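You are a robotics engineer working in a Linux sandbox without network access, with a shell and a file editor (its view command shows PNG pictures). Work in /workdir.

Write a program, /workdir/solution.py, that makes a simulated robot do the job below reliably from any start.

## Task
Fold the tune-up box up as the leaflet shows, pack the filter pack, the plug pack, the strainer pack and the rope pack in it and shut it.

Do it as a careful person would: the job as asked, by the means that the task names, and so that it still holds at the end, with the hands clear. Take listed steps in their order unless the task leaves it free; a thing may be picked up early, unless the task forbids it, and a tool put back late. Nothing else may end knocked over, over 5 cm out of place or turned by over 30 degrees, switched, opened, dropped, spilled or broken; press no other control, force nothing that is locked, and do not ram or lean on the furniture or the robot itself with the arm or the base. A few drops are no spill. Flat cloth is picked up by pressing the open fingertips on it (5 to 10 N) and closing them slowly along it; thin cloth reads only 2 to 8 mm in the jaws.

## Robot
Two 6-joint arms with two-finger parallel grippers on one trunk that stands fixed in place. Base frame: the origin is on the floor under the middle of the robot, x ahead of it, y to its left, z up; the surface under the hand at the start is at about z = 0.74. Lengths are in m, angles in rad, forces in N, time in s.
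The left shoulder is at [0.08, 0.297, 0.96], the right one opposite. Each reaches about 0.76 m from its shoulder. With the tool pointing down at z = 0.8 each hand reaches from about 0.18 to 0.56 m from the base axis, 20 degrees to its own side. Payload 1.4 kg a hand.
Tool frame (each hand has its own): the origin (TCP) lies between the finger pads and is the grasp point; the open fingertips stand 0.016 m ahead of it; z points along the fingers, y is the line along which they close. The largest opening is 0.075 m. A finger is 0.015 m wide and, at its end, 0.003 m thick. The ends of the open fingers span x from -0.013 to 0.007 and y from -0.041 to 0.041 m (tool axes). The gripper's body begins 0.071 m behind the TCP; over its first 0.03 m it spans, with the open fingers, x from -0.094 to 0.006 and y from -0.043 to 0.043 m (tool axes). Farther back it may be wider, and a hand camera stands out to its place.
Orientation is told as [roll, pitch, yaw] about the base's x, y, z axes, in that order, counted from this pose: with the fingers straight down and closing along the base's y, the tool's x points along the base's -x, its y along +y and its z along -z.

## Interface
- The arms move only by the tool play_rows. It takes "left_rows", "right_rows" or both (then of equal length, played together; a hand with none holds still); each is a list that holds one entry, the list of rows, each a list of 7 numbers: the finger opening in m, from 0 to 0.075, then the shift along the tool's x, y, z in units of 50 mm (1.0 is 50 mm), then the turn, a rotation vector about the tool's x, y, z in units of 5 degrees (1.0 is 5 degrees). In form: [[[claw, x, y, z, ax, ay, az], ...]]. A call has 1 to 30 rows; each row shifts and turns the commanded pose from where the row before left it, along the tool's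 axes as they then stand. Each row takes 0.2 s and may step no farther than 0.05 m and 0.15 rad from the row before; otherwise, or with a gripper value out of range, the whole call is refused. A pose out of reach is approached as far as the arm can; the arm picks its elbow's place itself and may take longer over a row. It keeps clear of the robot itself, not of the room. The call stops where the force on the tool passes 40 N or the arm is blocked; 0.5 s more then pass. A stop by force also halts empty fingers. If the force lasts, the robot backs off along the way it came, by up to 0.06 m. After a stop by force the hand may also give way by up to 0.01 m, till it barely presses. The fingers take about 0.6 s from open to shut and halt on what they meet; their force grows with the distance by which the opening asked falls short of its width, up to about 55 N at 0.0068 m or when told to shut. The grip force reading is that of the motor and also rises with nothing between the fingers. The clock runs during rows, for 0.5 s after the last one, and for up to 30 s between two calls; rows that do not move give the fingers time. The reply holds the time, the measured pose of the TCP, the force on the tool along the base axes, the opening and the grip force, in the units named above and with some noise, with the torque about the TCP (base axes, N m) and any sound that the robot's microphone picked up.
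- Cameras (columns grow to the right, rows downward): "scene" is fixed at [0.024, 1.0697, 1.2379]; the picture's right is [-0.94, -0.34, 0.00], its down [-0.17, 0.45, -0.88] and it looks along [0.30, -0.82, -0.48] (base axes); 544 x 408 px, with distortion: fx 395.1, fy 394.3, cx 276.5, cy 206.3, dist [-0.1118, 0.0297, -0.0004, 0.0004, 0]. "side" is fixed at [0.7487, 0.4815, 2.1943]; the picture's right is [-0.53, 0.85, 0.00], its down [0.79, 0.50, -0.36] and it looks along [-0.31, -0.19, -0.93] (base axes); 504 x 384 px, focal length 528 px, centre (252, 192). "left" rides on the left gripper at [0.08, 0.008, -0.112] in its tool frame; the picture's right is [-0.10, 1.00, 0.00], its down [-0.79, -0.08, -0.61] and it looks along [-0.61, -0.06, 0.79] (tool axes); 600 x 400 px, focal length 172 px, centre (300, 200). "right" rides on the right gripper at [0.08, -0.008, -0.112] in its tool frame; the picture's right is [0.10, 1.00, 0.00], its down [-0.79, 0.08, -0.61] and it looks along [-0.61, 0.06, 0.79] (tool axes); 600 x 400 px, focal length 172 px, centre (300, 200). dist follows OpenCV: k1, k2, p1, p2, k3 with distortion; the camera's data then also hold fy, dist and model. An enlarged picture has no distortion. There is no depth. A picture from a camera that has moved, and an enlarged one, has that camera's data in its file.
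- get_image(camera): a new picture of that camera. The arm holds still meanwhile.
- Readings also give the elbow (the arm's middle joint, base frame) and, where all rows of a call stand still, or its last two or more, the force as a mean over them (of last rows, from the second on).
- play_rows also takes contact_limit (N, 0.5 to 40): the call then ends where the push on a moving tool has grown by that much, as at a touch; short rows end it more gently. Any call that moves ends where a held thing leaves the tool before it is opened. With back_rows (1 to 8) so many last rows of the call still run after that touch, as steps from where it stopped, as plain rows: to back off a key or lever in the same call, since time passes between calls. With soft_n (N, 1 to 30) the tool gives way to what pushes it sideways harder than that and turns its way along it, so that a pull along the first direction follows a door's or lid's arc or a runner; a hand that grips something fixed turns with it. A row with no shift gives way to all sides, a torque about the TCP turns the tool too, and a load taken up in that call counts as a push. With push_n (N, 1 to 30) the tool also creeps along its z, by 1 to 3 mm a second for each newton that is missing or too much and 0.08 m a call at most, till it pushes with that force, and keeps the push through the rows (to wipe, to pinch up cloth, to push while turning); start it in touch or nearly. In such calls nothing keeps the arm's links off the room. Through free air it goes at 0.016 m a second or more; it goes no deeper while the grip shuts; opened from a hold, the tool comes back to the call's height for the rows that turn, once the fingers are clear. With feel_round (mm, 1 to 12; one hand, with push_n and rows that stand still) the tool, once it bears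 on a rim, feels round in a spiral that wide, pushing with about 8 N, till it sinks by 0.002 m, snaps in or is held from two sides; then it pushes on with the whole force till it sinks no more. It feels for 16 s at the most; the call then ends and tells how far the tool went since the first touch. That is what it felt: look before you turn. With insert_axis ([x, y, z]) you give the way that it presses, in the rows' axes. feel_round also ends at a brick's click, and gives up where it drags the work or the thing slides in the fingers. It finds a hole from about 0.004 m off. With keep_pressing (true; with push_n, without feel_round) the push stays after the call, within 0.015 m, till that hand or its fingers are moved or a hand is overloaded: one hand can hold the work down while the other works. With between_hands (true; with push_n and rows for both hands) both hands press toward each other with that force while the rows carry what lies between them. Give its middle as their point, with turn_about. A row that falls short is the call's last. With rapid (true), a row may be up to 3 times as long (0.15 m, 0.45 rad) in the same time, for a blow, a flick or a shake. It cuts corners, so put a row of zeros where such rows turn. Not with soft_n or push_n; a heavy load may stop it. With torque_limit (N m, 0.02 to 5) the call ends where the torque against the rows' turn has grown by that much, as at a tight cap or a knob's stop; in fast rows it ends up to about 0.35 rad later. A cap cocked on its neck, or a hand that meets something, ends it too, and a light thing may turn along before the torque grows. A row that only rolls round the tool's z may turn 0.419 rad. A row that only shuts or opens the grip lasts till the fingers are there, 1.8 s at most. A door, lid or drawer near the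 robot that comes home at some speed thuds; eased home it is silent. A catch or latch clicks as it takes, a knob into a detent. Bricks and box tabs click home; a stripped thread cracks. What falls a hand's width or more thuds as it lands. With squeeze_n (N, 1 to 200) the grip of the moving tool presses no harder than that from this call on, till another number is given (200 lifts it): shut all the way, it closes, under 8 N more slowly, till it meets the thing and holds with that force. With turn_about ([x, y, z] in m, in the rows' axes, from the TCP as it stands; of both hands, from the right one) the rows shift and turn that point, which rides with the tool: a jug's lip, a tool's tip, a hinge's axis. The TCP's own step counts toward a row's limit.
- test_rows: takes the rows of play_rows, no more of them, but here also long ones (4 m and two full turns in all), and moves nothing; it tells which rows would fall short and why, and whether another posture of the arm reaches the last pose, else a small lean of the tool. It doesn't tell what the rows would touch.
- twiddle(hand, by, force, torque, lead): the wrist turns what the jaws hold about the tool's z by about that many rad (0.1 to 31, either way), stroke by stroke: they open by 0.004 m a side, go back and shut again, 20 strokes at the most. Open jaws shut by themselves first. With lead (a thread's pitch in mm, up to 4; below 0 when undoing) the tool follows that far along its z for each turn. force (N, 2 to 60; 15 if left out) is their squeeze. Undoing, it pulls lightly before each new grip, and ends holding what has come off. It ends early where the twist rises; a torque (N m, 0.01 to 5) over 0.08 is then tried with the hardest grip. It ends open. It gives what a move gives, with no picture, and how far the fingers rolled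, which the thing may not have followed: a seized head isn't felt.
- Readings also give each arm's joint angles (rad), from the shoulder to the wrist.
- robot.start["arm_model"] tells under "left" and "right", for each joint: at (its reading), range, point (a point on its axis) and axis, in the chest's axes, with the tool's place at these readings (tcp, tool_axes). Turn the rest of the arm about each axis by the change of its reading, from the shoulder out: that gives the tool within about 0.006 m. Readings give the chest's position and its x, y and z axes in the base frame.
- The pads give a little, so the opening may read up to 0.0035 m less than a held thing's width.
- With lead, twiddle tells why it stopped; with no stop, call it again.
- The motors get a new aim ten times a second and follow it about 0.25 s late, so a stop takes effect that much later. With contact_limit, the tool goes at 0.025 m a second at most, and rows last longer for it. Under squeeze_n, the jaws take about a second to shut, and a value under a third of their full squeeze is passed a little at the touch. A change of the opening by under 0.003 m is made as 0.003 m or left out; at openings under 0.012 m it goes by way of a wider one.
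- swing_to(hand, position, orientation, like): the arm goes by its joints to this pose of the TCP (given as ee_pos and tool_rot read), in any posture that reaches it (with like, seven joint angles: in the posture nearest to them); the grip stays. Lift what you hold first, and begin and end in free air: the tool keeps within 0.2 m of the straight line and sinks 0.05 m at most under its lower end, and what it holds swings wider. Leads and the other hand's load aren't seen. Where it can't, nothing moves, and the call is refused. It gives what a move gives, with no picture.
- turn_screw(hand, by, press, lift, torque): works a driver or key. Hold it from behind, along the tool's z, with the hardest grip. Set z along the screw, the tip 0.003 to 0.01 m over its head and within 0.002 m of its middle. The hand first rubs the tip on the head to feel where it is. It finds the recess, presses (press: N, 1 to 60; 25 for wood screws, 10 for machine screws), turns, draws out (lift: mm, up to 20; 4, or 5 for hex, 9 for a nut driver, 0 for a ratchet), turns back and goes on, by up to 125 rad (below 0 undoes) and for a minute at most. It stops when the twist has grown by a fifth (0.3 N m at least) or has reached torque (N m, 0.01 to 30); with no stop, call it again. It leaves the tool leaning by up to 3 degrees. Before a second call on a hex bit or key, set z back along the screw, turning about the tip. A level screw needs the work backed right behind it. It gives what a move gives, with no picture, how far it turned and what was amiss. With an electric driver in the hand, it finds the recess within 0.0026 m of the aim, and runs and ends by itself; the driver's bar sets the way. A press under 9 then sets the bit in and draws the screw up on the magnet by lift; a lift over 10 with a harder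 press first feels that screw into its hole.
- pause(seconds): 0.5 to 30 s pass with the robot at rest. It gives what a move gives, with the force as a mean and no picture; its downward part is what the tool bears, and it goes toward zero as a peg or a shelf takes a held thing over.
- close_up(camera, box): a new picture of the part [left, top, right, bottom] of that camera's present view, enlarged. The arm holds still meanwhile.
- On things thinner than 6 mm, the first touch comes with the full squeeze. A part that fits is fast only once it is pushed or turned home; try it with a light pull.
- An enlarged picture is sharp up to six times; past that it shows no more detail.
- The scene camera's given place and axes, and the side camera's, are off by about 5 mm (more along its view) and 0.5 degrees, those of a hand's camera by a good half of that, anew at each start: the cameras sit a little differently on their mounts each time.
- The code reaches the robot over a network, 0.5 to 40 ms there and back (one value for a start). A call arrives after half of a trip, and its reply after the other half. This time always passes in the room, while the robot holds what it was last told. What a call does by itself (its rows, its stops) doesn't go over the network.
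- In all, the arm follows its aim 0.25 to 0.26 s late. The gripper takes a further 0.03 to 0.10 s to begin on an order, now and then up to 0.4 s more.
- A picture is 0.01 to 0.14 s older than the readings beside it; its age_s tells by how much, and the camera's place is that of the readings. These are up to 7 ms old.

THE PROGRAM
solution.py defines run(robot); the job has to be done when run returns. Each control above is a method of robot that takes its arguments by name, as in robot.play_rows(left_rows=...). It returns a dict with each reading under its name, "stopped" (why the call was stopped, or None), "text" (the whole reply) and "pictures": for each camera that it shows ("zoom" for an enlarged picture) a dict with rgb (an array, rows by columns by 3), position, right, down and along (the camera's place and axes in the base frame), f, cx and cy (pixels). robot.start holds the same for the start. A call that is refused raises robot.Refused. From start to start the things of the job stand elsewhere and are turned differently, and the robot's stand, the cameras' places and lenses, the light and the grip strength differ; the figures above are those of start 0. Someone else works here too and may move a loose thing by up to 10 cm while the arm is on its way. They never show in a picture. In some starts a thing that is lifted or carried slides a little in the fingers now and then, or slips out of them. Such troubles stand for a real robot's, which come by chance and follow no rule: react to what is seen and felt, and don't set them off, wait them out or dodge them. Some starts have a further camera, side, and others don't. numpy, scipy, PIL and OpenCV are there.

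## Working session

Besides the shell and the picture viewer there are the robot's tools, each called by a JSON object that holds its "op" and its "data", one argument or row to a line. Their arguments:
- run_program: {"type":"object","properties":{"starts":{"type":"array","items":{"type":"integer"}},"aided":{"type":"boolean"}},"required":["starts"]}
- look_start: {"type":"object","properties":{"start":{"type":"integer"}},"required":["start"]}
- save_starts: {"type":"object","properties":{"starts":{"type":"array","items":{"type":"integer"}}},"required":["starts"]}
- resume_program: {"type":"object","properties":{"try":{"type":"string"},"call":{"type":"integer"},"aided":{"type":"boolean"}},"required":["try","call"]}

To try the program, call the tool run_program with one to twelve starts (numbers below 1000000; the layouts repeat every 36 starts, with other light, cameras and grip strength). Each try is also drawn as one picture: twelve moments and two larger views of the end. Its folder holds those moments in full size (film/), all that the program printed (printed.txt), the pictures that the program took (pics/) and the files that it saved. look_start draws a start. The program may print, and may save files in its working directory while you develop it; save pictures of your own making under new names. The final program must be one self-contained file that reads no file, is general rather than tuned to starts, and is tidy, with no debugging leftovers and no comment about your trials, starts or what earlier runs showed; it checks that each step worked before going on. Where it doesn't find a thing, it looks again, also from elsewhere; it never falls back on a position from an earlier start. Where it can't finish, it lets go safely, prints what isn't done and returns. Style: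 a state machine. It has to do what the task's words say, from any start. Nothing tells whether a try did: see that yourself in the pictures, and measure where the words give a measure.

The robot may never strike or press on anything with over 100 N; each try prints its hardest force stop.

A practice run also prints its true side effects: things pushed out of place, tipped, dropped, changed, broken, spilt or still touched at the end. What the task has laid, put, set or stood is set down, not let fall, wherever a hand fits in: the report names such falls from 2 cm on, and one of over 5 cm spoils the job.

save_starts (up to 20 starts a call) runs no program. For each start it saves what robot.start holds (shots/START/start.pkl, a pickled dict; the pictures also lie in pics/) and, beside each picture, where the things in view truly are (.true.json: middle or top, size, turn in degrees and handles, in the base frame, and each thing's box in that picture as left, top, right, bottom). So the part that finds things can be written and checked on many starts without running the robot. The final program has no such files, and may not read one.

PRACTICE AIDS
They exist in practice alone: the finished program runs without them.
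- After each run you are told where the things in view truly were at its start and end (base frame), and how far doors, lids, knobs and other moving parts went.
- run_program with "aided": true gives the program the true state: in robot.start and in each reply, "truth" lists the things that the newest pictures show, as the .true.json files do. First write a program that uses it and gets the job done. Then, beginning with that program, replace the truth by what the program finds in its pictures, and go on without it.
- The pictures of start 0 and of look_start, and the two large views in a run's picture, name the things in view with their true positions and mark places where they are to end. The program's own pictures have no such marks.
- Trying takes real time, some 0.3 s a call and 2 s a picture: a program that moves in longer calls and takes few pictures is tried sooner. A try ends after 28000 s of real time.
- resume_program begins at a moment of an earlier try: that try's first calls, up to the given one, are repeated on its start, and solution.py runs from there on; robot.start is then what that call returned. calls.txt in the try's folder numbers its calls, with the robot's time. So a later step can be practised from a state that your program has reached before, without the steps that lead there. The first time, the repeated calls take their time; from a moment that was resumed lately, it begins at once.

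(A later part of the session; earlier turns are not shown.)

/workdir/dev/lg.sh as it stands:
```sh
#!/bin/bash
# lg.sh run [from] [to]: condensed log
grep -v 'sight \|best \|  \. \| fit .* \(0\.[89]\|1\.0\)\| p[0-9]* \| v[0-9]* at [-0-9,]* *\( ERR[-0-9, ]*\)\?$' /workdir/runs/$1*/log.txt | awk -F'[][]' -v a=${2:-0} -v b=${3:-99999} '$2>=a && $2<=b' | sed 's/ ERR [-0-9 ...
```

{"op": "run_program", "data": {
  "starts": [0,1,2,4,5,6],
  "aided": true
}}

```text
start 0: the program ran to its end; ended at 1790 s after 1111 calls; force stops 3, the hardest at 57 N; side effects: none; picture: runs/110_start0/film.png
truly, at the start (base frame, m): tune-up box middle [0.415, 0.329, 0.741], turned 22.0 degrees; filter pack middle [0.283, -0.048, 0.753], turned -109.0 degrees; tune-up box inside top [0.414, 0.331, 0.743], turned 22.0 degrees; plug pack middle [0.28, 0.083, 0.752], turned 173.0 degrees; strainer pack middle [0.492, 0.034, 0.754], turned -161.0 degrees; rope pack middle [0.626, -0.037, 0.752], turned -42.0 degrees; tune-up box left side middle [0.301, 0.283, 0.741], turned to 0.0 degrees (shut 90.0, open 0.0); tune-up box left front ear middle [0.343, 0.179, 0.741], turned to -0.0 degrees (shut 90.0, open 0.0); tune-up box left back ear middle [0.259, 0.387, 0.741], turned to 0.0 degrees (shut 90.0, open 0.0); tune-up box front wall middle [0.458, 0.224, 0.741], turned to -0.0 degrees (shut 90.0, open 0.0); tune-up box back wall middle [0.372, 0.434, 0.741], turned to -0.0 degrees (shut 90.0, open 0.0); tune-up box wall top middle [0.469, 0.197, 0.741], turned to -0.0 degrees (shut 90.0, open 0.0); tune-up box inner wall middle [0.48, 0.17, 0.741], turned to -0.0 degrees (shut 90.0, open 0.0); tune-up box left lid wing middle [0.226, 0.495, 0.741],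 turned to 0.0 degrees (shut 90.0, open 0.0); tune-up box right side middle [0.529, 0.376, 0.741], turned to 0.0 degrees (shut 90.0, open 0.0); tune-up box lid middle [0.332, 0.534, 0.741], turned to 0.0 degrees (shut 90.0, open 0.0)
truly, at the end (base frame, m): tune-up box middle [0.397, -0.022, 0.741], turned 0.0 degrees; filter pack middle [0.42, -0.051, 0.756], turned 180.0 degrees; tune-up box inside top [0.397, -0.02, 0.743], turned 0.0 degrees; plug pack middle [0.337, -0.045, 0.755], turned 90.0 degrees; strainer pack middle [0.36, 0.025, 0.757], turned 180.0 degrees; rope pack middle [0.438, 0.016, 0.755], turned 0.0 degrees; tune-up box left front ear middle [0.33, -0.106, 0.768], turned to 89.6 degrees (shut 90.0, open 0.0); tune-up box wall top middle [0.397, -0.105, 0.795], turned to 79.4 degrees (shut 90.0, open 0.0); tune-up box front wall middle [0.397, -0.109, 0.768], turned to 89.6 degrees (shut 90.0, open 0.0); tune-up box inner wall middle [0.397, -0.102, 0.77], turned to 99.7 degrees (shut 90.0, open 0.0); tune-up box lid flap middle [0.397, -0.097, 0.77], turned to 86.6 degrees (shut 90.0, open 0.0); tune-up box left back ear middle [0.33, 0.061, 0.768], turned to 89.5 degrees (shut 90.0, open 0.0); tune-up box right front ear middle [0.465, -0.105, 0.768], turned to 89.6 degrees (shut 90.0, open 0.0); tune-up box back wall middle [0.397, 0.066, 0.768], turned to 87.7 degrees (shut 90.0, open 0.0); tune-up box left side middle [0.301, -0.022, 0.768], turned to 90.7 degrees (shut 90.0, open 0.0); tune-up box left lid wing middle [0.306, -0.018, 0.773], turned to 92.4 degrees (shut 90.0, open 0.0)
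truly, parts that move: tune-up box left side turns from 90 (shut) to 0 (open) degrees: 0 at the start, 0 to 127.2 on the way, 90.7 at the end; tune-up box left front ear turns from 90 (shut) to 0 (open) degrees: -0 at the start, -1.1 to 145.4 on the way, 89.6 at the end; tune-up box left back ear turns from 90 (shut) to 0 (open) degrees: 0 at the start, -1.1 to 145.3 on the way, 89.5 at the end; tune-up box front wall turns from 90 (shut) to 0 (open) degrees: -0 at the start, -0.1 to 91 on the way, 89.6 at the end; tune-up box back wall turns from 90 (shut) to 0 (open) degrees: -0 at the start, -0.3 to 90.5 on the way, 87.7 at the end; tune-up box wall top turns from 90 (shut) to 0 (open) degrees: -0 at the start, -0.2 to 79.6 on the way, 79.4 at the end; tune-up box inner wall turns from 90 (shut) to 0 (open) degrees: -0 at the start, -0.4 to 121.8 on the way, 99.7 at the end; tune-up box left lid wing turns from 90 (shut) to 0 (open) degrees: 0 at the start, 0 to 155.7 on the way, 92.4 at the end
make_room: the rope pack is not where it was
make_room: the rope pack is not in the fingers
raise_sides: the arm was stopped: stopped in row 2 (left hand): the force on the tool passed its limit at 40 N (the readings are from after the stop); the commanded pose is now the measured one
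raise_sides: the arm was stopped: stopped in row 5 (left hand): the force on the tool passed its limit at 47 N (the readings are from after the stop); the commanded pose is now the measured one
fold_lid_edges: the arm was stopped: stopped in row 2 (left hand): the force on the tool passed its limit at 57 N (the readings are from after the stop); the commanded pose is now the measured one
The box is folded, packed and shut.
END done 1111

start 1: the program ran to its end; ended at 1420 s after 872 calls; force stops 1, the hardest at 55 N; side effects: none; picture: runs/110_start1/film.png
truly, at the start (base frame, m): tune-up box middle [0.517, 0.214, 0.741], turned 13.0 degrees; filter pack middle [0.341, -0.065, 0.753], turned -76.0 degrees; tune-up box inside top [0.516, 0.216, 0.743], turned 13.0 degrees; plug pack middle [0.622, -0.106, 0.752], turned -93.0 degrees; strainer pack middle [0.319, 0.145, 0.754], turned -40.0 degrees; rope pack middle [0.526, -0.139, 0.752], turned 126.0 degrees; tune-up box left side middle [0.397, 0.186, 0.741], turned to 0.0 degrees (shut 90.0, open 0.0); tune-up box left back ear middle [0.371, 0.296, 0.741], turned to 0.0 degrees (shut 90.0, open 0.0); tune-up box left front ear middle [0.423, 0.077, 0.741], turned to -0.0 degrees (shut 90.0, open 0.0); tune-up box left lid wing middle [0.356, 0.407, 0.741], turned to 0.0 degrees (shut 90.0, open 0.0); tune-up box back wall middle [0.491, 0.325, 0.741], turned to -0.0 degrees (shut 90.0, open 0.0); tune-up box front wall middle [0.543, 0.104, 0.741], turned to -0.0 degrees (shut 90.0, open 0.0); tune-up box lid middle [0.466, 0.43, 0.741], turned to 0.0 degrees (shut 90.0, open 0.0); tune-up box wall top middle [0.549, 0.075, 0.741], turned to -0.0 degrees (shut 90.0,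 open 0.0); tune-up box inner wall middle [0.556, 0.046, 0.741], turned to -0.0 degrees (shut 90.0, open 0.0); tune-up box right side middle [0.637, 0.242, 0.741], turned to 0.0 degrees (shut 90.0, open 0.0)
truly, at the end (base frame, m): tune-up box middle [0.372, -0.029, 0.741], turned -5.0 degrees; filter pack middle [0.396, -0.059, 0.756], turned 176.0 degrees; tune-up box inside top [0.372, -0.027, 0.743], turned -5.0 degrees; plug pack middle [0.313, -0.047, 0.755], turned 85.0 degrees; strainer pack middle [0.366, -0.315, 0.754], turned -5.0 degrees; rope pack middle [0.418, 0.004, 0.755], turned 175.0 degrees; tune-up box lid flap middle [0.395, 0.238, 0.882], turned to 56.3 degrees (shut 90.0, open 0.0); tune-up box left lid wing middle [0.298, 0.17, 0.834], turned to 91.9 degrees (shut 90.0, open 0.0); tune-up box lid middle [0.389, 0.17, 0.815], turned to -0.6 degrees (shut 90.0, open 0.0); tune-up box left front ear middle [0.298, -0.106, 0.768], turned to 89.6 degrees (shut 90.0, open 0.0); tune-up box wall top middle [0.365, -0.112, 0.795], turned to 79.6 degrees (shut 90.0, open 0.0); tune-up box front wall middle [0.364, -0.115, 0.768], turned to 89.6 degrees (shut 90.0, open 0.0); tune-up box inner wall middle [0.365, -0.108, 0.77], turned to 99.5 degrees (shut 90.0, open 0.0); tune-up box right lid wing middle [0.479, 0.154, 0.834], turned to 92.9 degrees (shut 90.0, open 0.0); tune-up box right front ear middle [0.432, -0.118, 0.769], turned to 89.6 degrees (shut 90.0, open 0.0); tune-up box left back ear middle [0.313, 0.062, 0.768], turned to 86.2 degrees (shut 90.0, open 0.0)
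truly, parts that move: tune-up box left side turns from 90 (shut) to 0 (open) degrees: 0 at the start, 0 to 134.1 on the way, 90.4 at the end; tune-up box left back ear turns from 90 (shut) to 0 (open) degrees: 0 at the start, 0 to 141.5 on the way, 86.2 at the end; tune-up box left front ear turns from 90 (shut) to 0 (open) degrees: -0 at the start, -0 to 138 on the way, 89.6 at the end; tune-up box left lid wing turns from 90 (shut) to 0 (open) degrees: 0 at the start, 0 to 154.4 on the way, 91.9 at the end; tune-up box back wall turns from 90 (shut) to 0 (open) degrees: -0 at the start, -0.5 to 90.5 on the way, 33.6 at the end; tune-up box front wall turns from 90 (shut) to 0 (open) degrees: -0 at the start, -0.5 to 91.2 on the way, 89.6 at the end; tune-up box lid turns from 90 (shut) to 0 (open) degrees: 0 at the start, -1 to 3.3 on the way, -0.6 at the end; tune-up box wall top turns from 90 (shut) to 0 (open) degrees: -0 at the start, -0 to 79.8 on the way, 79.6 at the end
fold_lid_edges: the arm was stopped: stopped in row 2 (left hand): the force on the tool passed its limit at 55 N (the readings are from after the stop); the commanded pose is now the measured one
pack: there is no place on the table for this step
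pack: there is no place on the table for this step
Not done: stopped at 'pack' (can't move the box for packing).
END pack 872

start 2: the program ran to its end; ended at 1007 s after 605 calls; force stops 1, the hardest at 52 N; side effects: none; picture: runs/110_start2/film.png
truly, at the start (base frame, m): tune-up box middle [0.485, 0.116, 0.741], turned 5.0 degrees; filter pack middle [0.423, -0.396, 0.753], turned 60.0 degrees; tune-up box inside top [0.485, 0.117, 0.743], turned 5.0 degrees; plug pack middle [0.42, -0.161, 0.752], turned 97.0 degrees; strainer pack middle [0.507, -0.188, 0.754], turned -98.0 degrees; rope pack middle [0.612, -0.254, 0.752], turned -96.0 degrees; tune-up box left side middle [0.362, 0.105, 0.741], turned to 0.0 degrees (shut 90.0, open 0.0); tune-up box left front ear middle [0.371, -0.007, 0.741], turned to -0.0 degrees (shut 90.0, open 0.0); tune-up box left back ear middle [0.353, 0.217, 0.741], turned to 0.0 degrees (shut 90.0, open 0.0); tune-up box front wall middle [0.494, 0.003, 0.741], turned to -0.0 degrees (shut 90.0, open 0.0); tune-up box wall top middle [0.497, -0.027, 0.741], turned to -0.0 degrees (shut 90.0, open 0.0); tune-up box back wall middle [0.475, 0.228, 0.741], turned to -0.0 degrees (shut 90.0, open 0.0); tune-up box inner wall middle [0.499, -0.056, 0.741], turned to -0.0 degrees (shut 90.0, open 0.0); tune-up box left lid wing middle [0.354, 0.33, 0.741], turned to 0.0 degrees (shut 90.0, open 0.0); tune-up box right side middle [0.607, 0.126, 0.741], turned to 0.0 degrees (shut 90.0, open 0.0); tune-up box lid middle [0.466, 0.336, 0.741], turned to 0.0 degrees (shut 90.0, open 0.0)
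truly, at the end (base frame, m): tune-up box middle [0.358, -0.251, 0.755], turned -4.0 degrees; filter pack middle [0.423, -0.396, 0.753], turned 60.0 degrees; tune-up box inside top [0.358, -0.249, 0.756], turned -4.0 degrees; plug pack middle [0.578, -0.402, 0.752], turned 89.0 degrees; strainer pack middle [0.501, -0.476, 0.754], turned -180.0 degrees; rope pack middle [0.614, -0.254, 0.752], turned -94.0 degrees; tune-up box inner wall middle [0.343, -0.345, 0.812], turned to 69.3 degrees (shut 90.0, open 0.0); tune-up box wall top middle [0.343, -0.369, 0.801], turned to 38.9 degrees (shut 90.0, open 0.0); tune-up box left front ear middle [0.276, -0.333, 0.775], turned to 81.7 degrees (shut 90.0, open 0.0); tune-up box front wall middle [0.348, -0.354, 0.777], turned to 51.6 degrees (shut 90.0, open 0.0); tune-up box right front ear middle [0.418, -0.339, 0.798], turned to 87.0 degrees (shut 90.0, open 0.0); tune-up box left side middle [0.254, -0.244, 0.764], turned to 79.2 degrees (shut 90.0, open 0.0); tune-up box right side middle [0.453, -0.257, 0.797], turned to 81.5 degrees (shut 90.0, open 0.0); tune-up box left back ear middle [0.287, -0.159, 0.773], turned to 82.8 degrees (shut 90.0, open 0.0); tune-up box right back ear middle [0.429, -0.169, 0.796], turned to 83.9 degrees (shut 90.0, open 0.0); tune-up box back wall middle [0.365, -0.138, 0.754], turned to 1.0 degrees (shut 90.0, open 0.0)
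truly, parts that move: tune-up box left side turns from 90 (shut) to 0 (open) degrees: 0 at the start, 0 to 134.1 on the way, 79.2 at the end; tune-up box left front ear turns from 90 (shut) to 0 (open) degrees: -0 at the start, -0.4 to 137.4 on the way, 81.7 at the end; tune-up box left back ear turns from 90 (shut) to 0 (open) degrees: 0 at the start, -0.4 to 141.3 on the way, 82.8 at the end; tune-up box front wall turns from 90 (shut) to 0 (open) degrees: -0 at the start, -0.4 to 91.2 on the way, 51.6 at the end; tune-up box wall top turns from 90 (shut) to 0 (open) degrees: -0 at the start, -0 to 70.9 on the way, 38.9 at the end; tune-up box back wall turns from 90 (shut) to 0 (open) degrees: -0 at the start, -0.2 to 1.5 on the way, 1 at the end; tune-up box inner wall turns from 90 (shut) to 0 (open) degrees: -0 at the start, -0.1 to 122 on the way, 69.3 at the end; tune-up box left lid wing turns from 90 (shut) to 0 (open) degrees: 0 at the start, 0 to 0 on the way, 0 at the end
make_room: the arm was stopped on its way: stopped in row 11 (right hand): the held thing left the tool; the commanded pose is now the measured one
roll_front_wall: no room to roll the front wall over
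roll_front_wall: the arm was stopped: stopped in row 2 (right hand): the force on the tool passed its limit at 52 N (the readings are from after the stop); the commanded pose is now the measured one
roll_front_wall: the box is not to be made out
roll_front_wall: the box is not to be made out
roll_front_wall: the box is not to be made out
roll_front_wall: the box is not to be made out
roll_front_wall: the box is not to be made out
roll_front_wall: the box is not to be made out
roll_front_wall: the box is not to be made out
roll_front_wall: the box is not to be made out
roll_front_wall: the box is not to be made out
roll_front_wall: the box is not to be made out
roll_front_wall: the box is not to be made out
roll_front_wall: the box is not to be made out
roll_front_wall: the box is not to be made out
roll_front_wall: the box is not to be made out
roll_front_wall: the box is not to be made out
roll_front_wall: the box is not to be made out
roll_front_wall: the box is not to be made out
roll_front_wall: the box is not to be made out
roll_front_wall: the box is not to be made out
roll_front_wall: the box is not to be made out
roll_front_wall: the box is not to be made out
roll_front_wall: the box is not to be made out
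roll_front_wall: the box is not to be made out
Not done: stopped at 'roll front wall' (can't get over the troubles).
END roll_front_wall 605

start 4: the program ran to its end; ended at 984 s after 491 calls; force stops 0; side effects: none; picture: runs/110_start4/film.png
truly, at the start (base frame, m): tune-up box middle [0.298, 0.097, 0.741], turned 1.0 degrees; filter pack middle [0.349, -0.167, 0.753], turned 23.0 degrees; tune-up box inside top [0.298, 0.099, 0.743], turned 1.0 degrees; plug pack middle [0.458, -0.183, 0.752], turned -67.0 degrees; strainer pack middle [0.506, -0.09, 0.754], turned -19.0 degrees; rope pack middle [0.556, -0.212, 0.752], turned 162.0 degrees; tune-up box front wall middle [0.3, -0.016, 0.741], turned to -0.0 degrees (shut 90.0, open 0.0); tune-up box left side middle [0.175, 0.095, 0.741], turned to 0.0 degrees (shut 90.0, open 0.0); tune-up box wall top middle [0.3, -0.046, 0.741], turned to -0.0 degrees (shut 90.0, open 0.0); tune-up box left front ear middle [0.177, -0.017, 0.741], turned to -0.0 degrees (shut 90.0, open 0.0); tune-up box inner wall middle [0.301, -0.076, 0.741], turned to -0.0 degrees (shut 90.0, open 0.0); tune-up box back wall middle [0.296, 0.21, 0.741], turned to -0.0 degrees (shut 90.0, open 0.0); tune-up box right side middle [0.421, 0.099, 0.741], turned to 0.0 degrees (shut 90.0, open 0.0); tune-up box right front ear middle [0.423, -0.014, 0.741], turned to -0.0 degrees (shut 90.0, open 0.0); tune-up box left back ear middle [0.173, 0.208, 0.741], turned to 0.0 degrees (shut 90.0, open 0.0); tune-up box right back ear middle [0.419, 0.211, 0.741], turned to 0.0 degrees (shut 90.0, open 0.0)
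truly, at the end (base frame, m): tune-up box middle [0.384, 0.047, 0.742], turned 0.0 degrees; filter pack middle [0.438, -0.47, 0.753], turned -90.0 degrees; tune-up box inside top [0.384, 0.049, 0.743], turned 0.0 degrees; plug pack middle [0.355, -0.471, 0.752], turned -90.0 degrees; strainer pack middle [0.529, -0.471, 0.754], turned -90.0 degrees; rope pack middle [0.25, -0.477, 0.752], turned 180.0 degrees; tune-up box left lid wing middle [0.27, 0.271, 0.742], turned to 0.1 degrees (shut 90.0, open 0.0); tune-up box lid flap middle [0.382, 0.372, 0.742], turned to 0.0 degrees (shut 90.0, open 0.0); tune-up box lid middle [0.382, 0.269, 0.741], turned to 0.0 degrees (shut 90.0, open 0.0); tune-up box left back ear middle [0.308, 0.132, 0.775], turned to 85.6 degrees (shut 90.0, open 0.0); tune-up box back wall middle [0.383, 0.161, 0.742], turned to 0.0 degrees (shut 90.0, open 0.0); tune-up box right lid wing middle [0.495, 0.273, 0.742], turned to 0.1 degrees (shut 90.0, open 0.0); tune-up box inner wall middle [0.385, -0.124, 0.75], turned to 17.3 degrees (shut 90.0, open 0.0); tune-up box right back ear middle [0.454, 0.134, 0.771], turned to 84.4 degrees (shut 90.0, open 0.0); tune-up box wall top middle [0.385, -0.096, 0.742], turned to 0.7 degrees (shut 90.0, open 0.0); tune-up box left side middle [0.281, 0.047, 0.767], turned to 75.3 degrees (shut 90.0, open 0.0)
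truly, parts that move: tune-up box front wall turns from 90 (shut) to 0 (open) degrees: -0 at the start, -0.1 to 0.2 on the way, -0.1 at the end; tune-up box left side turns from 90 (shut) to 0 (open) degrees: 0 at the start, 0 to 134.9 on the way, 75.3 at the end; tune-up box wall top turns from 90 (shut) to 0 (open) degrees: -0 at the start, -0 to 15.6 on the way, 0.7 at the end; tune-up box left front ear turns from 90 (shut) to 0 (open) degrees: -0 at the start, -0.8 to 140.8 on the way, 83.8 at the end; tune-up box inner wall turns from 90 (shut) to 0 (open) degrees: -0 at the start, -0 to 37.5 on the way, 17.3 at the end; tune-up box back wall turns from 90 (shut) to 0 (open) degrees: -0 at the start, -0 to 0.1 on the way, 0 at the end; tune-up box right side turns from 90 (shut) to 0 (open) degrees: 0 at the start, 0 to 140 on the way, 83.6 at the end; tune-up box right front ear turns from 90 (shut) to 0 (open) degrees: -0 at the start, -8.2 to 145.6 on the way, 86.1 at the end
roll_front_wall: there is no place on the table for this step
roll_front_wall: there is no place on the table for this step
roll_front_wall: there is no place on the table for this step
roll_front_wall: there is no place on the table for this step
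roll_front_wall: there is no place on the table for this step
roll_front_wall: there is no place on the table for this step
roll_front_wall: there is no place on the table for this step
END roll_front_wall 491

start 5: the program ran to its end; ended at 830 s after 473 calls; force stops 0; side effects: none; picture: runs/110_start5/film.png
truly, at the start (base frame, m): tune-up box middle [0.534, 0.224, 0.741], turned 19.0 degrees; filter pack middle [0.471, -0.102, 0.753], turned 166.0 degrees; tune-up box inside top [0.533, 0.226, 0.743], turned 19.0 degrees; plug pack middle [0.592, -0.051, 0.752], turned -124.0 degrees; strainer pack middle [0.389, -0.009, 0.754], turned -49.0 degrees; rope pack middle [0.728, -0.018, 0.752], turned 1.0 degrees; tune-up box left side middle [0.417, 0.184, 0.741], turned to 0.0 degrees (shut 90.0, open 0.0); tune-up box left back ear middle [0.381, 0.291, 0.741], turned to 0.0 degrees (shut 90.0, open 0.0); tune-up box left front ear middle [0.454, 0.078, 0.741], turned to -0.0 degrees (shut 90.0, open 0.0); tune-up box back wall middle [0.497, 0.331, 0.741], turned to -0.0 degrees (shut 90.0, open 0.0); tune-up box front wall middle [0.57, 0.117, 0.741], turned to -0.0 degrees (shut 90.0, open 0.0); tune-up box left lid wing middle [0.354, 0.4, 0.741], turned to 0.0 degrees (shut 90.0, open 0.0); tune-up box wall top middle [0.58, 0.089, 0.741], turned to -0.0 degrees (shut 90.0, open 0.0); tune-up box inner wall middle [0.59, 0.061, 0.741], turned to -0.0 degrees (shut 90.0, open 0.0); tune-up box lid middle [0.461, 0.434, 0.741], turned to 0.0 degrees (shut 90.0, open 0.0); tune-up box right side middle [0.65, 0.264, 0.741], turned to 0.0 degrees (shut 90.0, open 0.0)
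truly, at the end (base frame, m): tune-up box middle [0.406, 0.07, 0.742], turned -1.0 degrees; filter pack middle [0.457, -0.445, 0.753], turned -180.0 degrees; tune-up box inside top [0.406, 0.071, 0.743], turned -1.0 degrees; plug pack middle [0.615, -0.44, 0.752], turned -179.0 degrees; strainer pack middle [0.367, -0.341, 0.754], turned -90.0 degrees; rope pack middle [0.728, -0.018, 0.752], turned 1.0 degrees; tune-up box left lid wing middle [0.299, 0.297, 0.741], turned to -0.0 degrees (shut 90.0, open 0.0); tune-up box lid flap middle [0.414, 0.394, 0.742], turned to 0.0 degrees (shut 90.0, open 0.0); tune-up box lid middle [0.411, 0.291, 0.741], turned to 0.0 degrees (shut 90.0, open 0.0); tune-up box left back ear middle [0.336, 0.158, 0.772], turned to 83.4 degrees (shut 90.0, open 0.0); tune-up box back wall middle [0.409, 0.183, 0.741], turned to -0.0 degrees (shut 90.0, open 0.0); tune-up box right lid wing middle [0.524, 0.292, 0.742], turned to 0.0 degrees (shut 90.0, open 0.0); tune-up box inner wall middle [0.402, -0.101, 0.751], turned to 16.8 degrees (shut 90.0, open 0.0); tune-up box left side middle [0.305, 0.072, 0.768], turned to 81.7 degrees (shut 90.0, open 0.0); tune-up box right back ear middle [0.482, 0.154, 0.774], turned to 84.0 degrees (shut 90.0, open 0.0); tune-up box wall top middle [0.402, -0.073, 0.742], turned to 2.6 degrees (shut 90.0, open 0.0)
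truly, parts that move: tune-up box left side turns from 90 (shut) to 0 (open) degrees: 0 at the start, 0 to 139.8 on the way, 81.7 at the end; tune-up box left back ear turns from 90 (shut) to 0 (open) degrees: 0 at the start, -7.9 to 142.2 on the way, 83.4 at the end; tune-up box left front ear turns from 90 (shut) to 0 (open) degrees: -0 at the start, -7.7 to 138.5 on the way, 81.6 at the end; tune-up box back wall turns from 90 (shut) to 0 (open) degrees: -0 at the start, -0.4 to 0.2 on the way, -0 at the end; tune-up box front wall turns from 90 (shut) to 0 (open) degrees: -0 at the start, -1.2 to 0.2 on the way, 0.1 at the end; tune-up box left lid wing turns from 90 (shut) to 0 (open) degrees: 0 at the start, 0 to 0 on the way, -0 at the end; tune-up box wall top turns from 90 (shut) to 0 (open) degrees: -0 at the start, -0 to 17.5 on the way, 2.6 at the end; tune-up box inner wall turns from 90 (shut) to 0 (open) degrees: -0 at the start, -0 to 35.9 on the way, 16.8 at the end
make_room: a pose is out of the arm's reach
roll_front_wall: there is no place on the table for this step
roll_front_wall: there is no place on the table for this step
roll_front_wall: there is no place on the table for this step
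roll_front_wall: there is no place on the table for this step
roll_front_wall: there is no place on the table for this step
roll_front_wall: there is no place on the table for this step
END roll_front_wall 473

start 6: the program ran to its end; ended at 1514 s after 962 calls; force stops 0; side effects: none; picture: runs/110_start6/film.png
truly, at the start (base frame, m): tune-up box middle [0.324, 0.154, 0.741], turned -6.0 degrees; filter pack middle [0.325, -0.245, 0.753], turned 82.0 degrees; tune-up box inside top [0.324, 0.156, 0.743], turned -6.0 degrees; plug pack middle [0.539, -0.08, 0.752], turned -18.0 degrees; strainer pack middle [0.381, -0.118, 0.754], turned 69.0 degrees; rope pack middle [0.285, -0.118, 0.752], turned 126.0 degrees; tune-up box right side middle [0.447, 0.142, 0.741], turned to 0.0 degrees (shut 90.0, open 0.0); tune-up box back wall middle [0.336, 0.267, 0.741], turned to -0.0 degrees (shut 90.0, open 0.0); tune-up box front wall middle [0.312, 0.042, 0.741], turned to -0.0 degrees (shut 90.0, open 0.0); tune-up box right back ear middle [0.458, 0.254, 0.741], turned to 0.0 degrees (shut 90.0, open 0.0); tune-up box right front ear middle [0.435, 0.03, 0.741], turned to -0.0 degrees (shut 90.0, open 0.0); tune-up box wall top middle [0.309, 0.012, 0.741], turned to -0.0 degrees (shut 90.0, open 0.0); tune-up box inner wall middle [0.306, -0.017, 0.741], turned to -0.0 degrees (shut 90.0, open 0.0); tune-up box left side middle [0.201, 0.167, 0.741], turned to 0.0 degrees (shut 90.0, open 0.0); tune-up box left back ear middle [0.213, 0.279, 0.741], turned to 0.0 degrees (shut 90.0, open 0.0); tune-up box left front ear middle [0.19, 0.055, 0.741], turned to -0.0 degrees (shut 90.0, open 0.0)
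truly, at the end (base frame, m): tune-up box middle [0.37, -0.01, 0.741], turned -2.0 degrees; filter pack middle [0.392, -0.04, 0.756], turned -2.0 degrees; tune-up box inside top [0.37, -0.008, 0.743], turned -2.0 degrees; plug pack middle [0.312, -0.032, 0.755], turned -91.0 degrees; strainer pack middle [0.369, -0.318, 0.754], turned -2.0 degrees; rope pack middle [0.411, 0.023, 0.755], turned -2.0 degrees; tune-up box lid flap middle [0.379, 0.255, 0.885], turned to 55.2 degrees (shut 90.0, open 0.0); tune-up box left lid wing middle [0.286, 0.182, 0.836], turned to 95.2 degrees (shut 90.0, open 0.0); tune-up box lid middle [0.376, 0.188, 0.817], turned to -0.8 degrees (shut 90.0, open 0.0); tune-up box right lid wing middle [0.468, 0.176, 0.836], turned to 91.0 degrees (shut 90.0, open 0.0); tune-up box left front ear middle [0.3, -0.091, 0.768], turned to 89.6 degrees (shut 90.0, open 0.0); tune-up box wall top middle [0.367, -0.094, 0.795], turned to 79.4 degrees (shut 90.0, open 0.0); tune-up box front wall middle [0.367, -0.097, 0.768], turned to 89.6 degrees (shut 90.0, open 0.0); tune-up box left back ear middle [0.305, 0.076, 0.768], turned to 87.8 degrees (shut 90.0, open 0.0); tune-up box inner wall middle [0.367, -0.09, 0.77], turned to 99.6 degrees (shut 90.0, open 0.0); tune-up box back wall middle [0.373, 0.098, 0.757], turned to 34.9 degrees (shut 90.0, open 0.0)
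truly, parts that move: tune-up box right side turns from 90 (shut) to 0 (open) degrees: 0 at the start, 0 to 136.5 on the way, 88.6 at the end; tune-up box back wall turns from 90 (shut) to 0 (open) degrees: -0 at the start, -0.2 to 90.5 on the way, 34.9 at the end; tune-up box front wall turns from 90 (shut) to 0 (open) degrees: -0 at the start, -0.9 to 91.2 on the way, 89.6 at the end; tune-up box right back ear turns from 90 (shut) to 0 (open) degrees: 0 at the start, -2.9 to 139.6 on the way, 83.9 at the end; tune-up box right front ear turns from 90 (shut) to 0 (open) degrees: -0 at the start, -2.8 to 146.4 on the way, 89.9 at the end; tune-up box wall top turns from 90 (shut) to 0 (open) degrees: -0 at the start, -0 to 79.7 on the way, 79.4 at the end; tune-up box inner wall turns from 90 (shut) to 0 (open) degrees: -0 at the start, -0.1 to 124.6 on the way, 99.6 at the end; tune-up box left side turns from 90 (shut) to 0 (open) degrees: 0 at the start, 0 to 135 on the way, 90.1 at the end
make_room: the strainer pack is not where it was
make_room: the plug pack did not come to rest where it should
make_room: the plug pack did not come to rest where it should
roll_front_wall: no room to roll the front wall over
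fold_lid_edges: no room to fold the near wing
pack: there is no place on the table for this step
pack: there is no place on the table for this step
END pack 962
```

```bash
cd /workdir; dev/lg.sh 110_start2 380 520 | cut -c1-140 | head -90
```

```text
[383] 632s touched 0 | r 98,-66,4 F=5,3,5 g=5.4/0N
[384] 634s pressed | r 97,-68,1 F=3,2,17 g=5.4/0N
[384] 634s fork | r 97,-68,1 F=3,2,17 g=5.4/0N
[387] 644s peak {fBE=143} | l 71,51,27 F=-3,2,1 g=0.0/42N
[394] 659s    v102 at 395,50,1 fS=80/80 fBE=85/85
[394] 659s == turn_ears
[401] 676s touched 3 | l 0,49,4 F=-1,1,6 g=0.0/41N
[402] 677s pressed | l -1,49,3 F=2,-1,18 g=0.0/42N
[402] 677s hold | l -1,49,3 F=2,-1,18 g=0.0/42N
[405] 688s peak {nS=74 nFE=136} | r -64,-54,26 F=0,1,0 g=0.0/46N
[411] 702s    v106 at 395,50,1 nS=74/74 nFE=78/81
[411] 702s == turn_ears
[418] 720s touched 3 | l 0,51,4 F=-4,2,12 g=0.0/42N
[419] 722s pressed | l -2,54,4 F=-1,0,15 g=0.0/41N
[419] 722s hold | l -2,54,4 F=-1,0,15 g=0.0/41N
[422] 730s peak {fS=92 fFE=147} | r 53,-62,27 F=-3,-2,1 g=0.0/46N
[428] 744s    v110 at 395,50,1 fS=80/81 fFE=87/87
[428] 744s == turn_ears
[428] 744s == roll_front_wall
[436] 761s touched -3 | l -6,-166,6 F=3,-3,10 g=70.0/0N
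[437] 762s pressed | l -9,-161,0 F=1,-1,22 g=70.0/0N
[438] 763s level 0.4 lever 36
[439] 764s level 0.8 lever 36
[440] 765s level 1.2 lever 38
[441] 766s level 1.6 lever 36
[442] 767s level 2.0 lever 36
[443] 768s level 2.4 lever 36
[444] 769s level 2.8 lever 14
[445] 770s level 3.2 lever -1
[447] 777s shut <moved 0,-3,0> | l -8,-161,-1 F=0,-1,21 g=64.9/9N
[448] 778s roll 5 {R=4 I=4} | l -8,-159,3 F=-2,-2,23 g=64.3/16N
[449] 779s roll 10 {R=7 I=7} | l -9,-158,5 F=0,-5,26 g=63.9/14N
[450] 780s roll 15 {R=11 I=11} | l -9,-156,6 F=0,-3,25 g=63.6/10N
[451] 782s roll 20 {R=13 I=14} | l -10,-155,7 F=1,-4,24 g=61.9/12N
[452] 783s roll 26 {R=15 I=19} | l -11,-152,8 F=0,-4,24 g=60.2/10N
[453] 785s roll 33 {R=13 I=26} <moved 0,2,0> | l -11,-154,13 F=4,-9,19 g=52.4/10N
[454] 786s roll 40 {R=9 I=37} <moved 1,4,-1> | l -14,-146,9 F=3,-9,23 g=51.3/15N
[456] 795s roll 39 {R=0 I=18} <moved -1,3,0> | l -10,-160,26 F=-2,4,11 g=59.2/0N
[460] 798s    v113 at 395,57,0 R=8/0 I=9/18
[460] 798s == roll_front_wall
[462] 810s    v114 at 395,57,0 R=8/0 I=9/18
[465] 815s gripped {nS=89} <moved -5,1,0> | l -103,0,28 F=0,-1,2 g=2.4/27N
[466] 817s dragged {nS=88} <moved -8,-4,0> | l -112,-5,28 F=3,-1,2 g=2.4/26N
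[470] 819s    v116 at 382,54,0 R=8/0 I=10/18 nS=78/78 fS=80/81
[470] 819s RECOVER no room to roll the front wall over
[477] 829s    v119 at 382,54,0 R=8/0 I=10/18
[480] 829s == roll_front_wall
[482] 842s    v123 at 382,54,0 R=8/0 I=10/18
[485] 848s gripped {nS=90} <moved -5,1,1> | l -102,1,27 F=1,-2,2 g=2.4/27N
[486] 850s dragged <moved 16,-1,-10> | l -85,16,27 F=0,-2,3 g=2.4/26N
[490] 852s    v125 at 392,54,-9 R=7/0 I=10/18 nS=78/78 fS=80/81
[492] 856s    v126 at 392,54,-9 R=8/0 I=10/18
[495] 860s touched 0 | l -35,36,5 F=-2,1,8 g=0.0/41N
[496] 861s pressed | l -35,39,4 F=1,0,18 g=0.0/42N
[496] 861s hold | l -35,39,4 F=1,0,18 g=0.0/42N
[498] 864s    v127 at 391,54,-9 R=8/0 I=10/18
[501] 868s sweep 0 -40,-108,3 | r -40,-194,3 F=0,-4,2 g=0.0/46N
[502] 870s sweep 0 -40,-102,15 {R=6 I=26} | r -40,-189,15 F=2,-5,-1 g=0.0/46N
[503] 871s sweep 0 -39,-89,36 {F=5 R=11 I=35} | r -39,-176,36 F=0,-5,0 g=0.0/46N
[504] 872s sweep 0 -39,-74,56 {F=18 R=13 I=38} | r -39,-165,53 F=2,-3,-2 g=9.9/0N
[505] 874s sweep 0 -39,-43,81 {F=44} | r -39,-142,73 F=0,-2,-1 g=29.6/0N
[506] 875s sweep 0 -40,-11,94 {F=68 R=11 I=33 nFE=83} | r -40,-118,80 F=-2,-2,0 g=47.6/0N
[507] 876s sweep 0 -40,20,93 {F=86 nS=76 nFE=88 fFE=89} | r -40,-90,77 F=-1,-2,3 g=55.4/0N
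[508] 877s sweep 0 -40,36,81 {F=91 R=16 I=44 nFE=94 fFE=96} | r -40,-76,66 F=0,-3,4 g=59.5/0N
[509] 879s sweep 0 -41,41,65 {R=10 I=72 nFE=92 fFE=91} | r -40,-74,54 F=0,-3,6 g=59.8/1N
[510] 880s sweep 0 -41,40,56 {I=84 nS=78} | r -41,-72,49 F=0,-2,10 g=54.1/1N
[511] 881s sweep -1 -42,38,50 {I=92} | r -41,-72,45 F=0,-1,15 g=48.6/1N
[512] 882s sweep -3 -42,36,44 {R=12 I=99 nS=80} | r -42,-71,41 F=1,-2,21 g=42.2/1N
[513] 883s sweep -6 -43,29,38 {F=90 I=105 nFE=90 fFE=90} | r -43,-75,37 F=1,1,24 g=38.8/16N
[514] 884s sweep -10 -42,20,35 {R=14 I=108 nS=82} | r -42,-77,34 F=1,3,24 g=37.4/15N
[515] 885s shut {I=112 fS=83} | r -42,-77,32 F=1,3,21 g=35.0/20N
[518] 890s down 0 {R=49 I=122 nS=87 fS=87} | r -51,-81,24 F=5,-2,9 g=13.6/7N
[519] 891s    !! stopped in row 2 (right hand): the held he tool; the commanded pose is now the {R=53 I=120} | r -50,-82,24 F=1,-1,4 g=13.3/
[519] 891s down 4 | r -50,-82,24 F=1,-1,4 g=13.3/3N
[520] 893s    !! stopped in row 4 (right hand): the held he tool; the commanded pose is now the | r -51,-83,23 F=1,0,5 g=12.9/2N
[520] 893s down 8 | r -51,-83,23 F=1,0,5 g=12.9/2N
```

```bash
cd /workdir; ls runs/110_start4/s*.pkl | tail -2;  ls runs/110_start5/s*.pkl | tail -2; ls runs/110_start1/s*.pkl | tail -2; ls runs/110_start6/s*.pkl | tail -2; grep -h "best roll the front" runs/110_start*/log.txt | awk '{print $NF}' | sort -n | uniq -c | tail -12
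```

```text
runs/110_start4/s0485.pkl
runs/110_start4/s0491.pkl
runs/110_start5/s0466.pkl
runs/110_start5/s0473.pkl
runs/110_start1/s0868.pkl
runs/110_start1/s0872.pkl
runs/110_start6/s0957.pkl
runs/110_start6/s0962.pkl
    278 -99.0
      1 -3.1
      2 -2.8
      1 -2.0
      1 -0.7
      1 -0.4
      1 -0.2
      1 0.3
      1 1.8
```

```bash
cd /workdir; dev/lg.sh 110_start2 520 560 | cut -c1-140 | head -30; for s in 0 1 6; do echo start $s; dev/lg.sh 110_start$s | grep -A14 "sweep -[0-9]* -4[0-9],3[0-9],[345]" | grep -v "touched\|pressed" | head -14| cut -c1-130; done
```

```text
[520] 893s    !! stopped in row 4 (right hand): the held he tool; the commanded pose is now the | r -51,-83,23 F=1,0,5 g=12.9/2N
[520] 893s down 8 | r -51,-83,23 F=1,0,5 g=12.9/2N
[521] 894s down 12 {R=63 I=111} | r -52,-84,18 F=1,-3,26 g=12.9/2N
[522] 895s work {R=69 I=106} | r -53,-86,17 F=2,0,27 g=12.9/2N
[523] 897s work {I=110} | r -53,-87,17 F=2,2,27 g=9.2/27N
[524] 899s    !! out of reach {R=65} | r -49,-84,22 F=0,1,2 g=13.3/1N
[524] 899s work | r -49,-84,22 F=0,1,2 g=13.3/1N
[525] 900s work {R=71 I=103} | r -54,-87,9 F=4,-2,37 g=13.6/3N
[526] 901s work {I=106} | r -54,-87,9 F=0,-4,36 g=11.9/27N
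[527] 902s work | r -54,-87,9 F=1,-1,37 g=13.3/4N
[528] 903s    !! stopped in row 2 (right hand): the force passed its limit at 52 N (the reading | r -49,-85,15 F=-3,-2,17 g=12.9/1N
[528] 903s RECOVER the arm was stopped: stopped in row 2 (right hand): the force on the tool passed its limit at 52 N (the readings are from
[539] 918s fit s+l+r 130 0.12 d=0,0,0 {F=52 R=39 I=69 nS=79 nFE=82 fS=82 fFE=87} <moved -43,-306,5>
[539] 918s    v130 at 391,54,-9 F=0/52 R=8/39 I=10/69
[539] 918s fit s+l+r 130 0.12 d=0,0,0
[539] 918s    v130 at 391,54,-9 F=0/52 R=8/39 I=10/69
[539] 918s RECOVER the arm was stopped: stopped in row 2 (right hand): the force on the tool passed its limit at 52 N (the readings are from
[542] 918s fit s+l+r 130 0.13 d=0,0,0
[542] 918s    v133 at 391,54,-9 F=0/52 R=8/39 I=10/69
[542] 918s fit s+l+r 130 0.13 d=0,0,0
[542] 918s    v133 at 391,54,-9 F=0/52 R=8/39 I=10/69
[542] 918s RECOVER the arm was stopped: stopped in row 2 (right hand): the force on the tool passed its limit at 52 N (the readings are from
[545] 918s fit s+l+r 130 0.12 d=0,0,0
[545] 918s    v136 at 391,54,-9 F=0/52 R=8/39 I=10/69
[545] 918s fit s+l+r 130 0.12 d=0,0,0
[545] 918s    v136 at 391,54,-9 F=0/52 R=8/39 I=10/69
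[545] 918s RECOVER the arm was stopped: stopped in row 2 (right hand): the force on the tool passed its limit at 52 N (the readings are from
[548] 918s fit s+l+r 130 0.14 d=0,0,0
[548] 918s    v139 at 391,54,-9 F=0/52 R=8/39 I=10/69
[548] 918s fit s+l+r 130 0.14 d=0,0,0
start 0
[654] 1088s sweep -0 -41,38,49 {I=93 nS=80} | r -41,-72,44 F=1,-1,15 g=48.4/1N
[655] 1089s sweep -2 -42,34,43 {I=99} | r -42,-73,41 F=0,-1,21 g=42.4/1N
[656] 1090s sweep -4 -43,29,38 {R=14 I=105 nS=82 nFE=90 fFE=90} | r -43,-74,37 F=1,2,23 g=35.9/13N
[657] 1091s sweep -8 -42,21,33 {R=17 I=110} | r -42,-77,33 F=1,2,23 g=33.3/15N
[658] 1092s shut {R=20 I=113 nS=84} | r -42,-78,31 F=1,3,23 g=30.2/22N
[661] 1097s down 0 {R=50 I=121 nS=88 fS=88} | r -51,-82,23 F=0,-3,10 g=13.5/4N
[662] 1098s down 4 | r -51,-83,22 F=-1,-2,14 g=13.3/4N
[663] 1099s work | r -50,-85,22 F=-1,-1,21 g=13.3/3N
[664] 1100s work {R=57} | r -50,-87,21 F=-1,0,19 g=8.6/30N
[665] 1101s work {R=60 I=114} | r -51,-85,21 F=1,2,19 g=12.7/0N
[666] 1102s work {R=67 I=107} | r -51,-86,19 F=0,1,23 g=13.0/2N
[667] 1103s work {R=71} | r -51,-88,19 F=-2,0,22 g=8.8/35N
[668] 1104s work {R=80 I=100} | r -51,-88,18 F=1,2,22 g=13.0/1N heard=click, click
[677] 1113s    v150 at 390,31,-10 F=88/90
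start 1
[456] 790s sweep -1 -40,38,49 {I=94 nS=80} | r -40,-72,44 F=2,-3,17 g=48.2/1N
[457] 791s sweep -2 -41,35,43 {I=100} | r -41,-72,40 F=2,-1,20 g=42.6/1N
[458] 793s sweep -5 -42,28,37 {F=89 R=17 I=107 nS=82 nFE=90 fFE=90} | r -42,-75,36 F=3,2,23 g=36.4/15N
[459] 795s sweep -8 -41,19,31 {R=23 I=112 fS=84} | r -41,-78,30 F=2,3,21 g=32.4/16N
[460] 796s shut {R=27 I=115 nS=85} | r -40,-78,29 F=0,2,20 g=28.1/22N
[463] 800s down 0 {R=51 I=121 nS=88 fS=88} | r -48,-83,23 F=1,-3,14 g=13.3/3N
[464] 802s    !! stopped in row 2 (right hand): the held he tool; the commanded pose is now the {R=53} | r -45,-84,24 F=0,0,4 g=13
[464] 802s work | r -45,-84,24 F=0,0,4 g=13.1/3N
[465] 803s work {R=57} | r -46,-86,24 F=3,2,4 g=8.3/36N
[466] 808s work {R=54} | r -46,-84,24 F=-2,-1,4 g=12.6/0N
[467] 809s work {R=67 I=108} | r -47,-86,22 F=-2,0,23 g=12.6/1N
[468] 810s work {R=70 I=110} | r -48,-88,21 F=2,1,22 g=8.8/37N
[469] 811s work {R=80 I=99} | r -47,-88,21 F=1,1,21 g=12.9/0N heard=click, click
[478] 820s    v105 at 397,28,-10 F=86/90
start 6
[530] 848s sweep -5 -41,37,43 {I=98} | r -41,-71,40 F=0,1,18 g=41.9/2N
[531] 849s sweep -9 -43,30,37 {F=89 R=19 I=104 nS=82 nFE=89 fFE=90} | r -43,-74,36 F=-1,3,22 g=35.3/15N
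[532] 850s sweep -10 -42,22,33 {R=21 I=108 fS=83} | r -42,-75,32 F=0,4,23 g=33.5/16N
[533] 851s shut {R=24 I=112 nS=84} | r -42,-76,30 F=2,4,20 g=30.1/19N
[535] 855s    !! stopped in row 9 (right hand): the held he tool; the commanded pose is now the {R=53 I=125 nS=88 fS=88} | r -46,-
[536] 857s down 0 {I=121} | r -52,-80,23 F=4,-1,11 g=12.2/6N
[537] 858s down 4 | r -51,-80,22 F=1,-3,17 g=12.1/6N
[538] 858s work | r -51,-81,22 F=0,-2,21 g=11.9/5N
[539] 860s work {R=58} | r -52,-82,21 F=4,1,20 g=8.6/33N
[540] 861s work {R=64 I=111} | r -52,-80,21 F=0,-1,20 g=12.6/0N
[541] 862s work {R=69 I=106} | r -53,-81,20 F=0,0,24 g=12.8/0N
[542] 863s work {R=72 I=109} | r -53,-82,20 F=-2,-1,23 g=8.8/35N
[543] 864s work {R=80 I=99} | r -53,-82,19 F=0,0,22 g=13.0/0N heard=click, click
[552] 873s    v144 at 378,3,0 F=88/90
```

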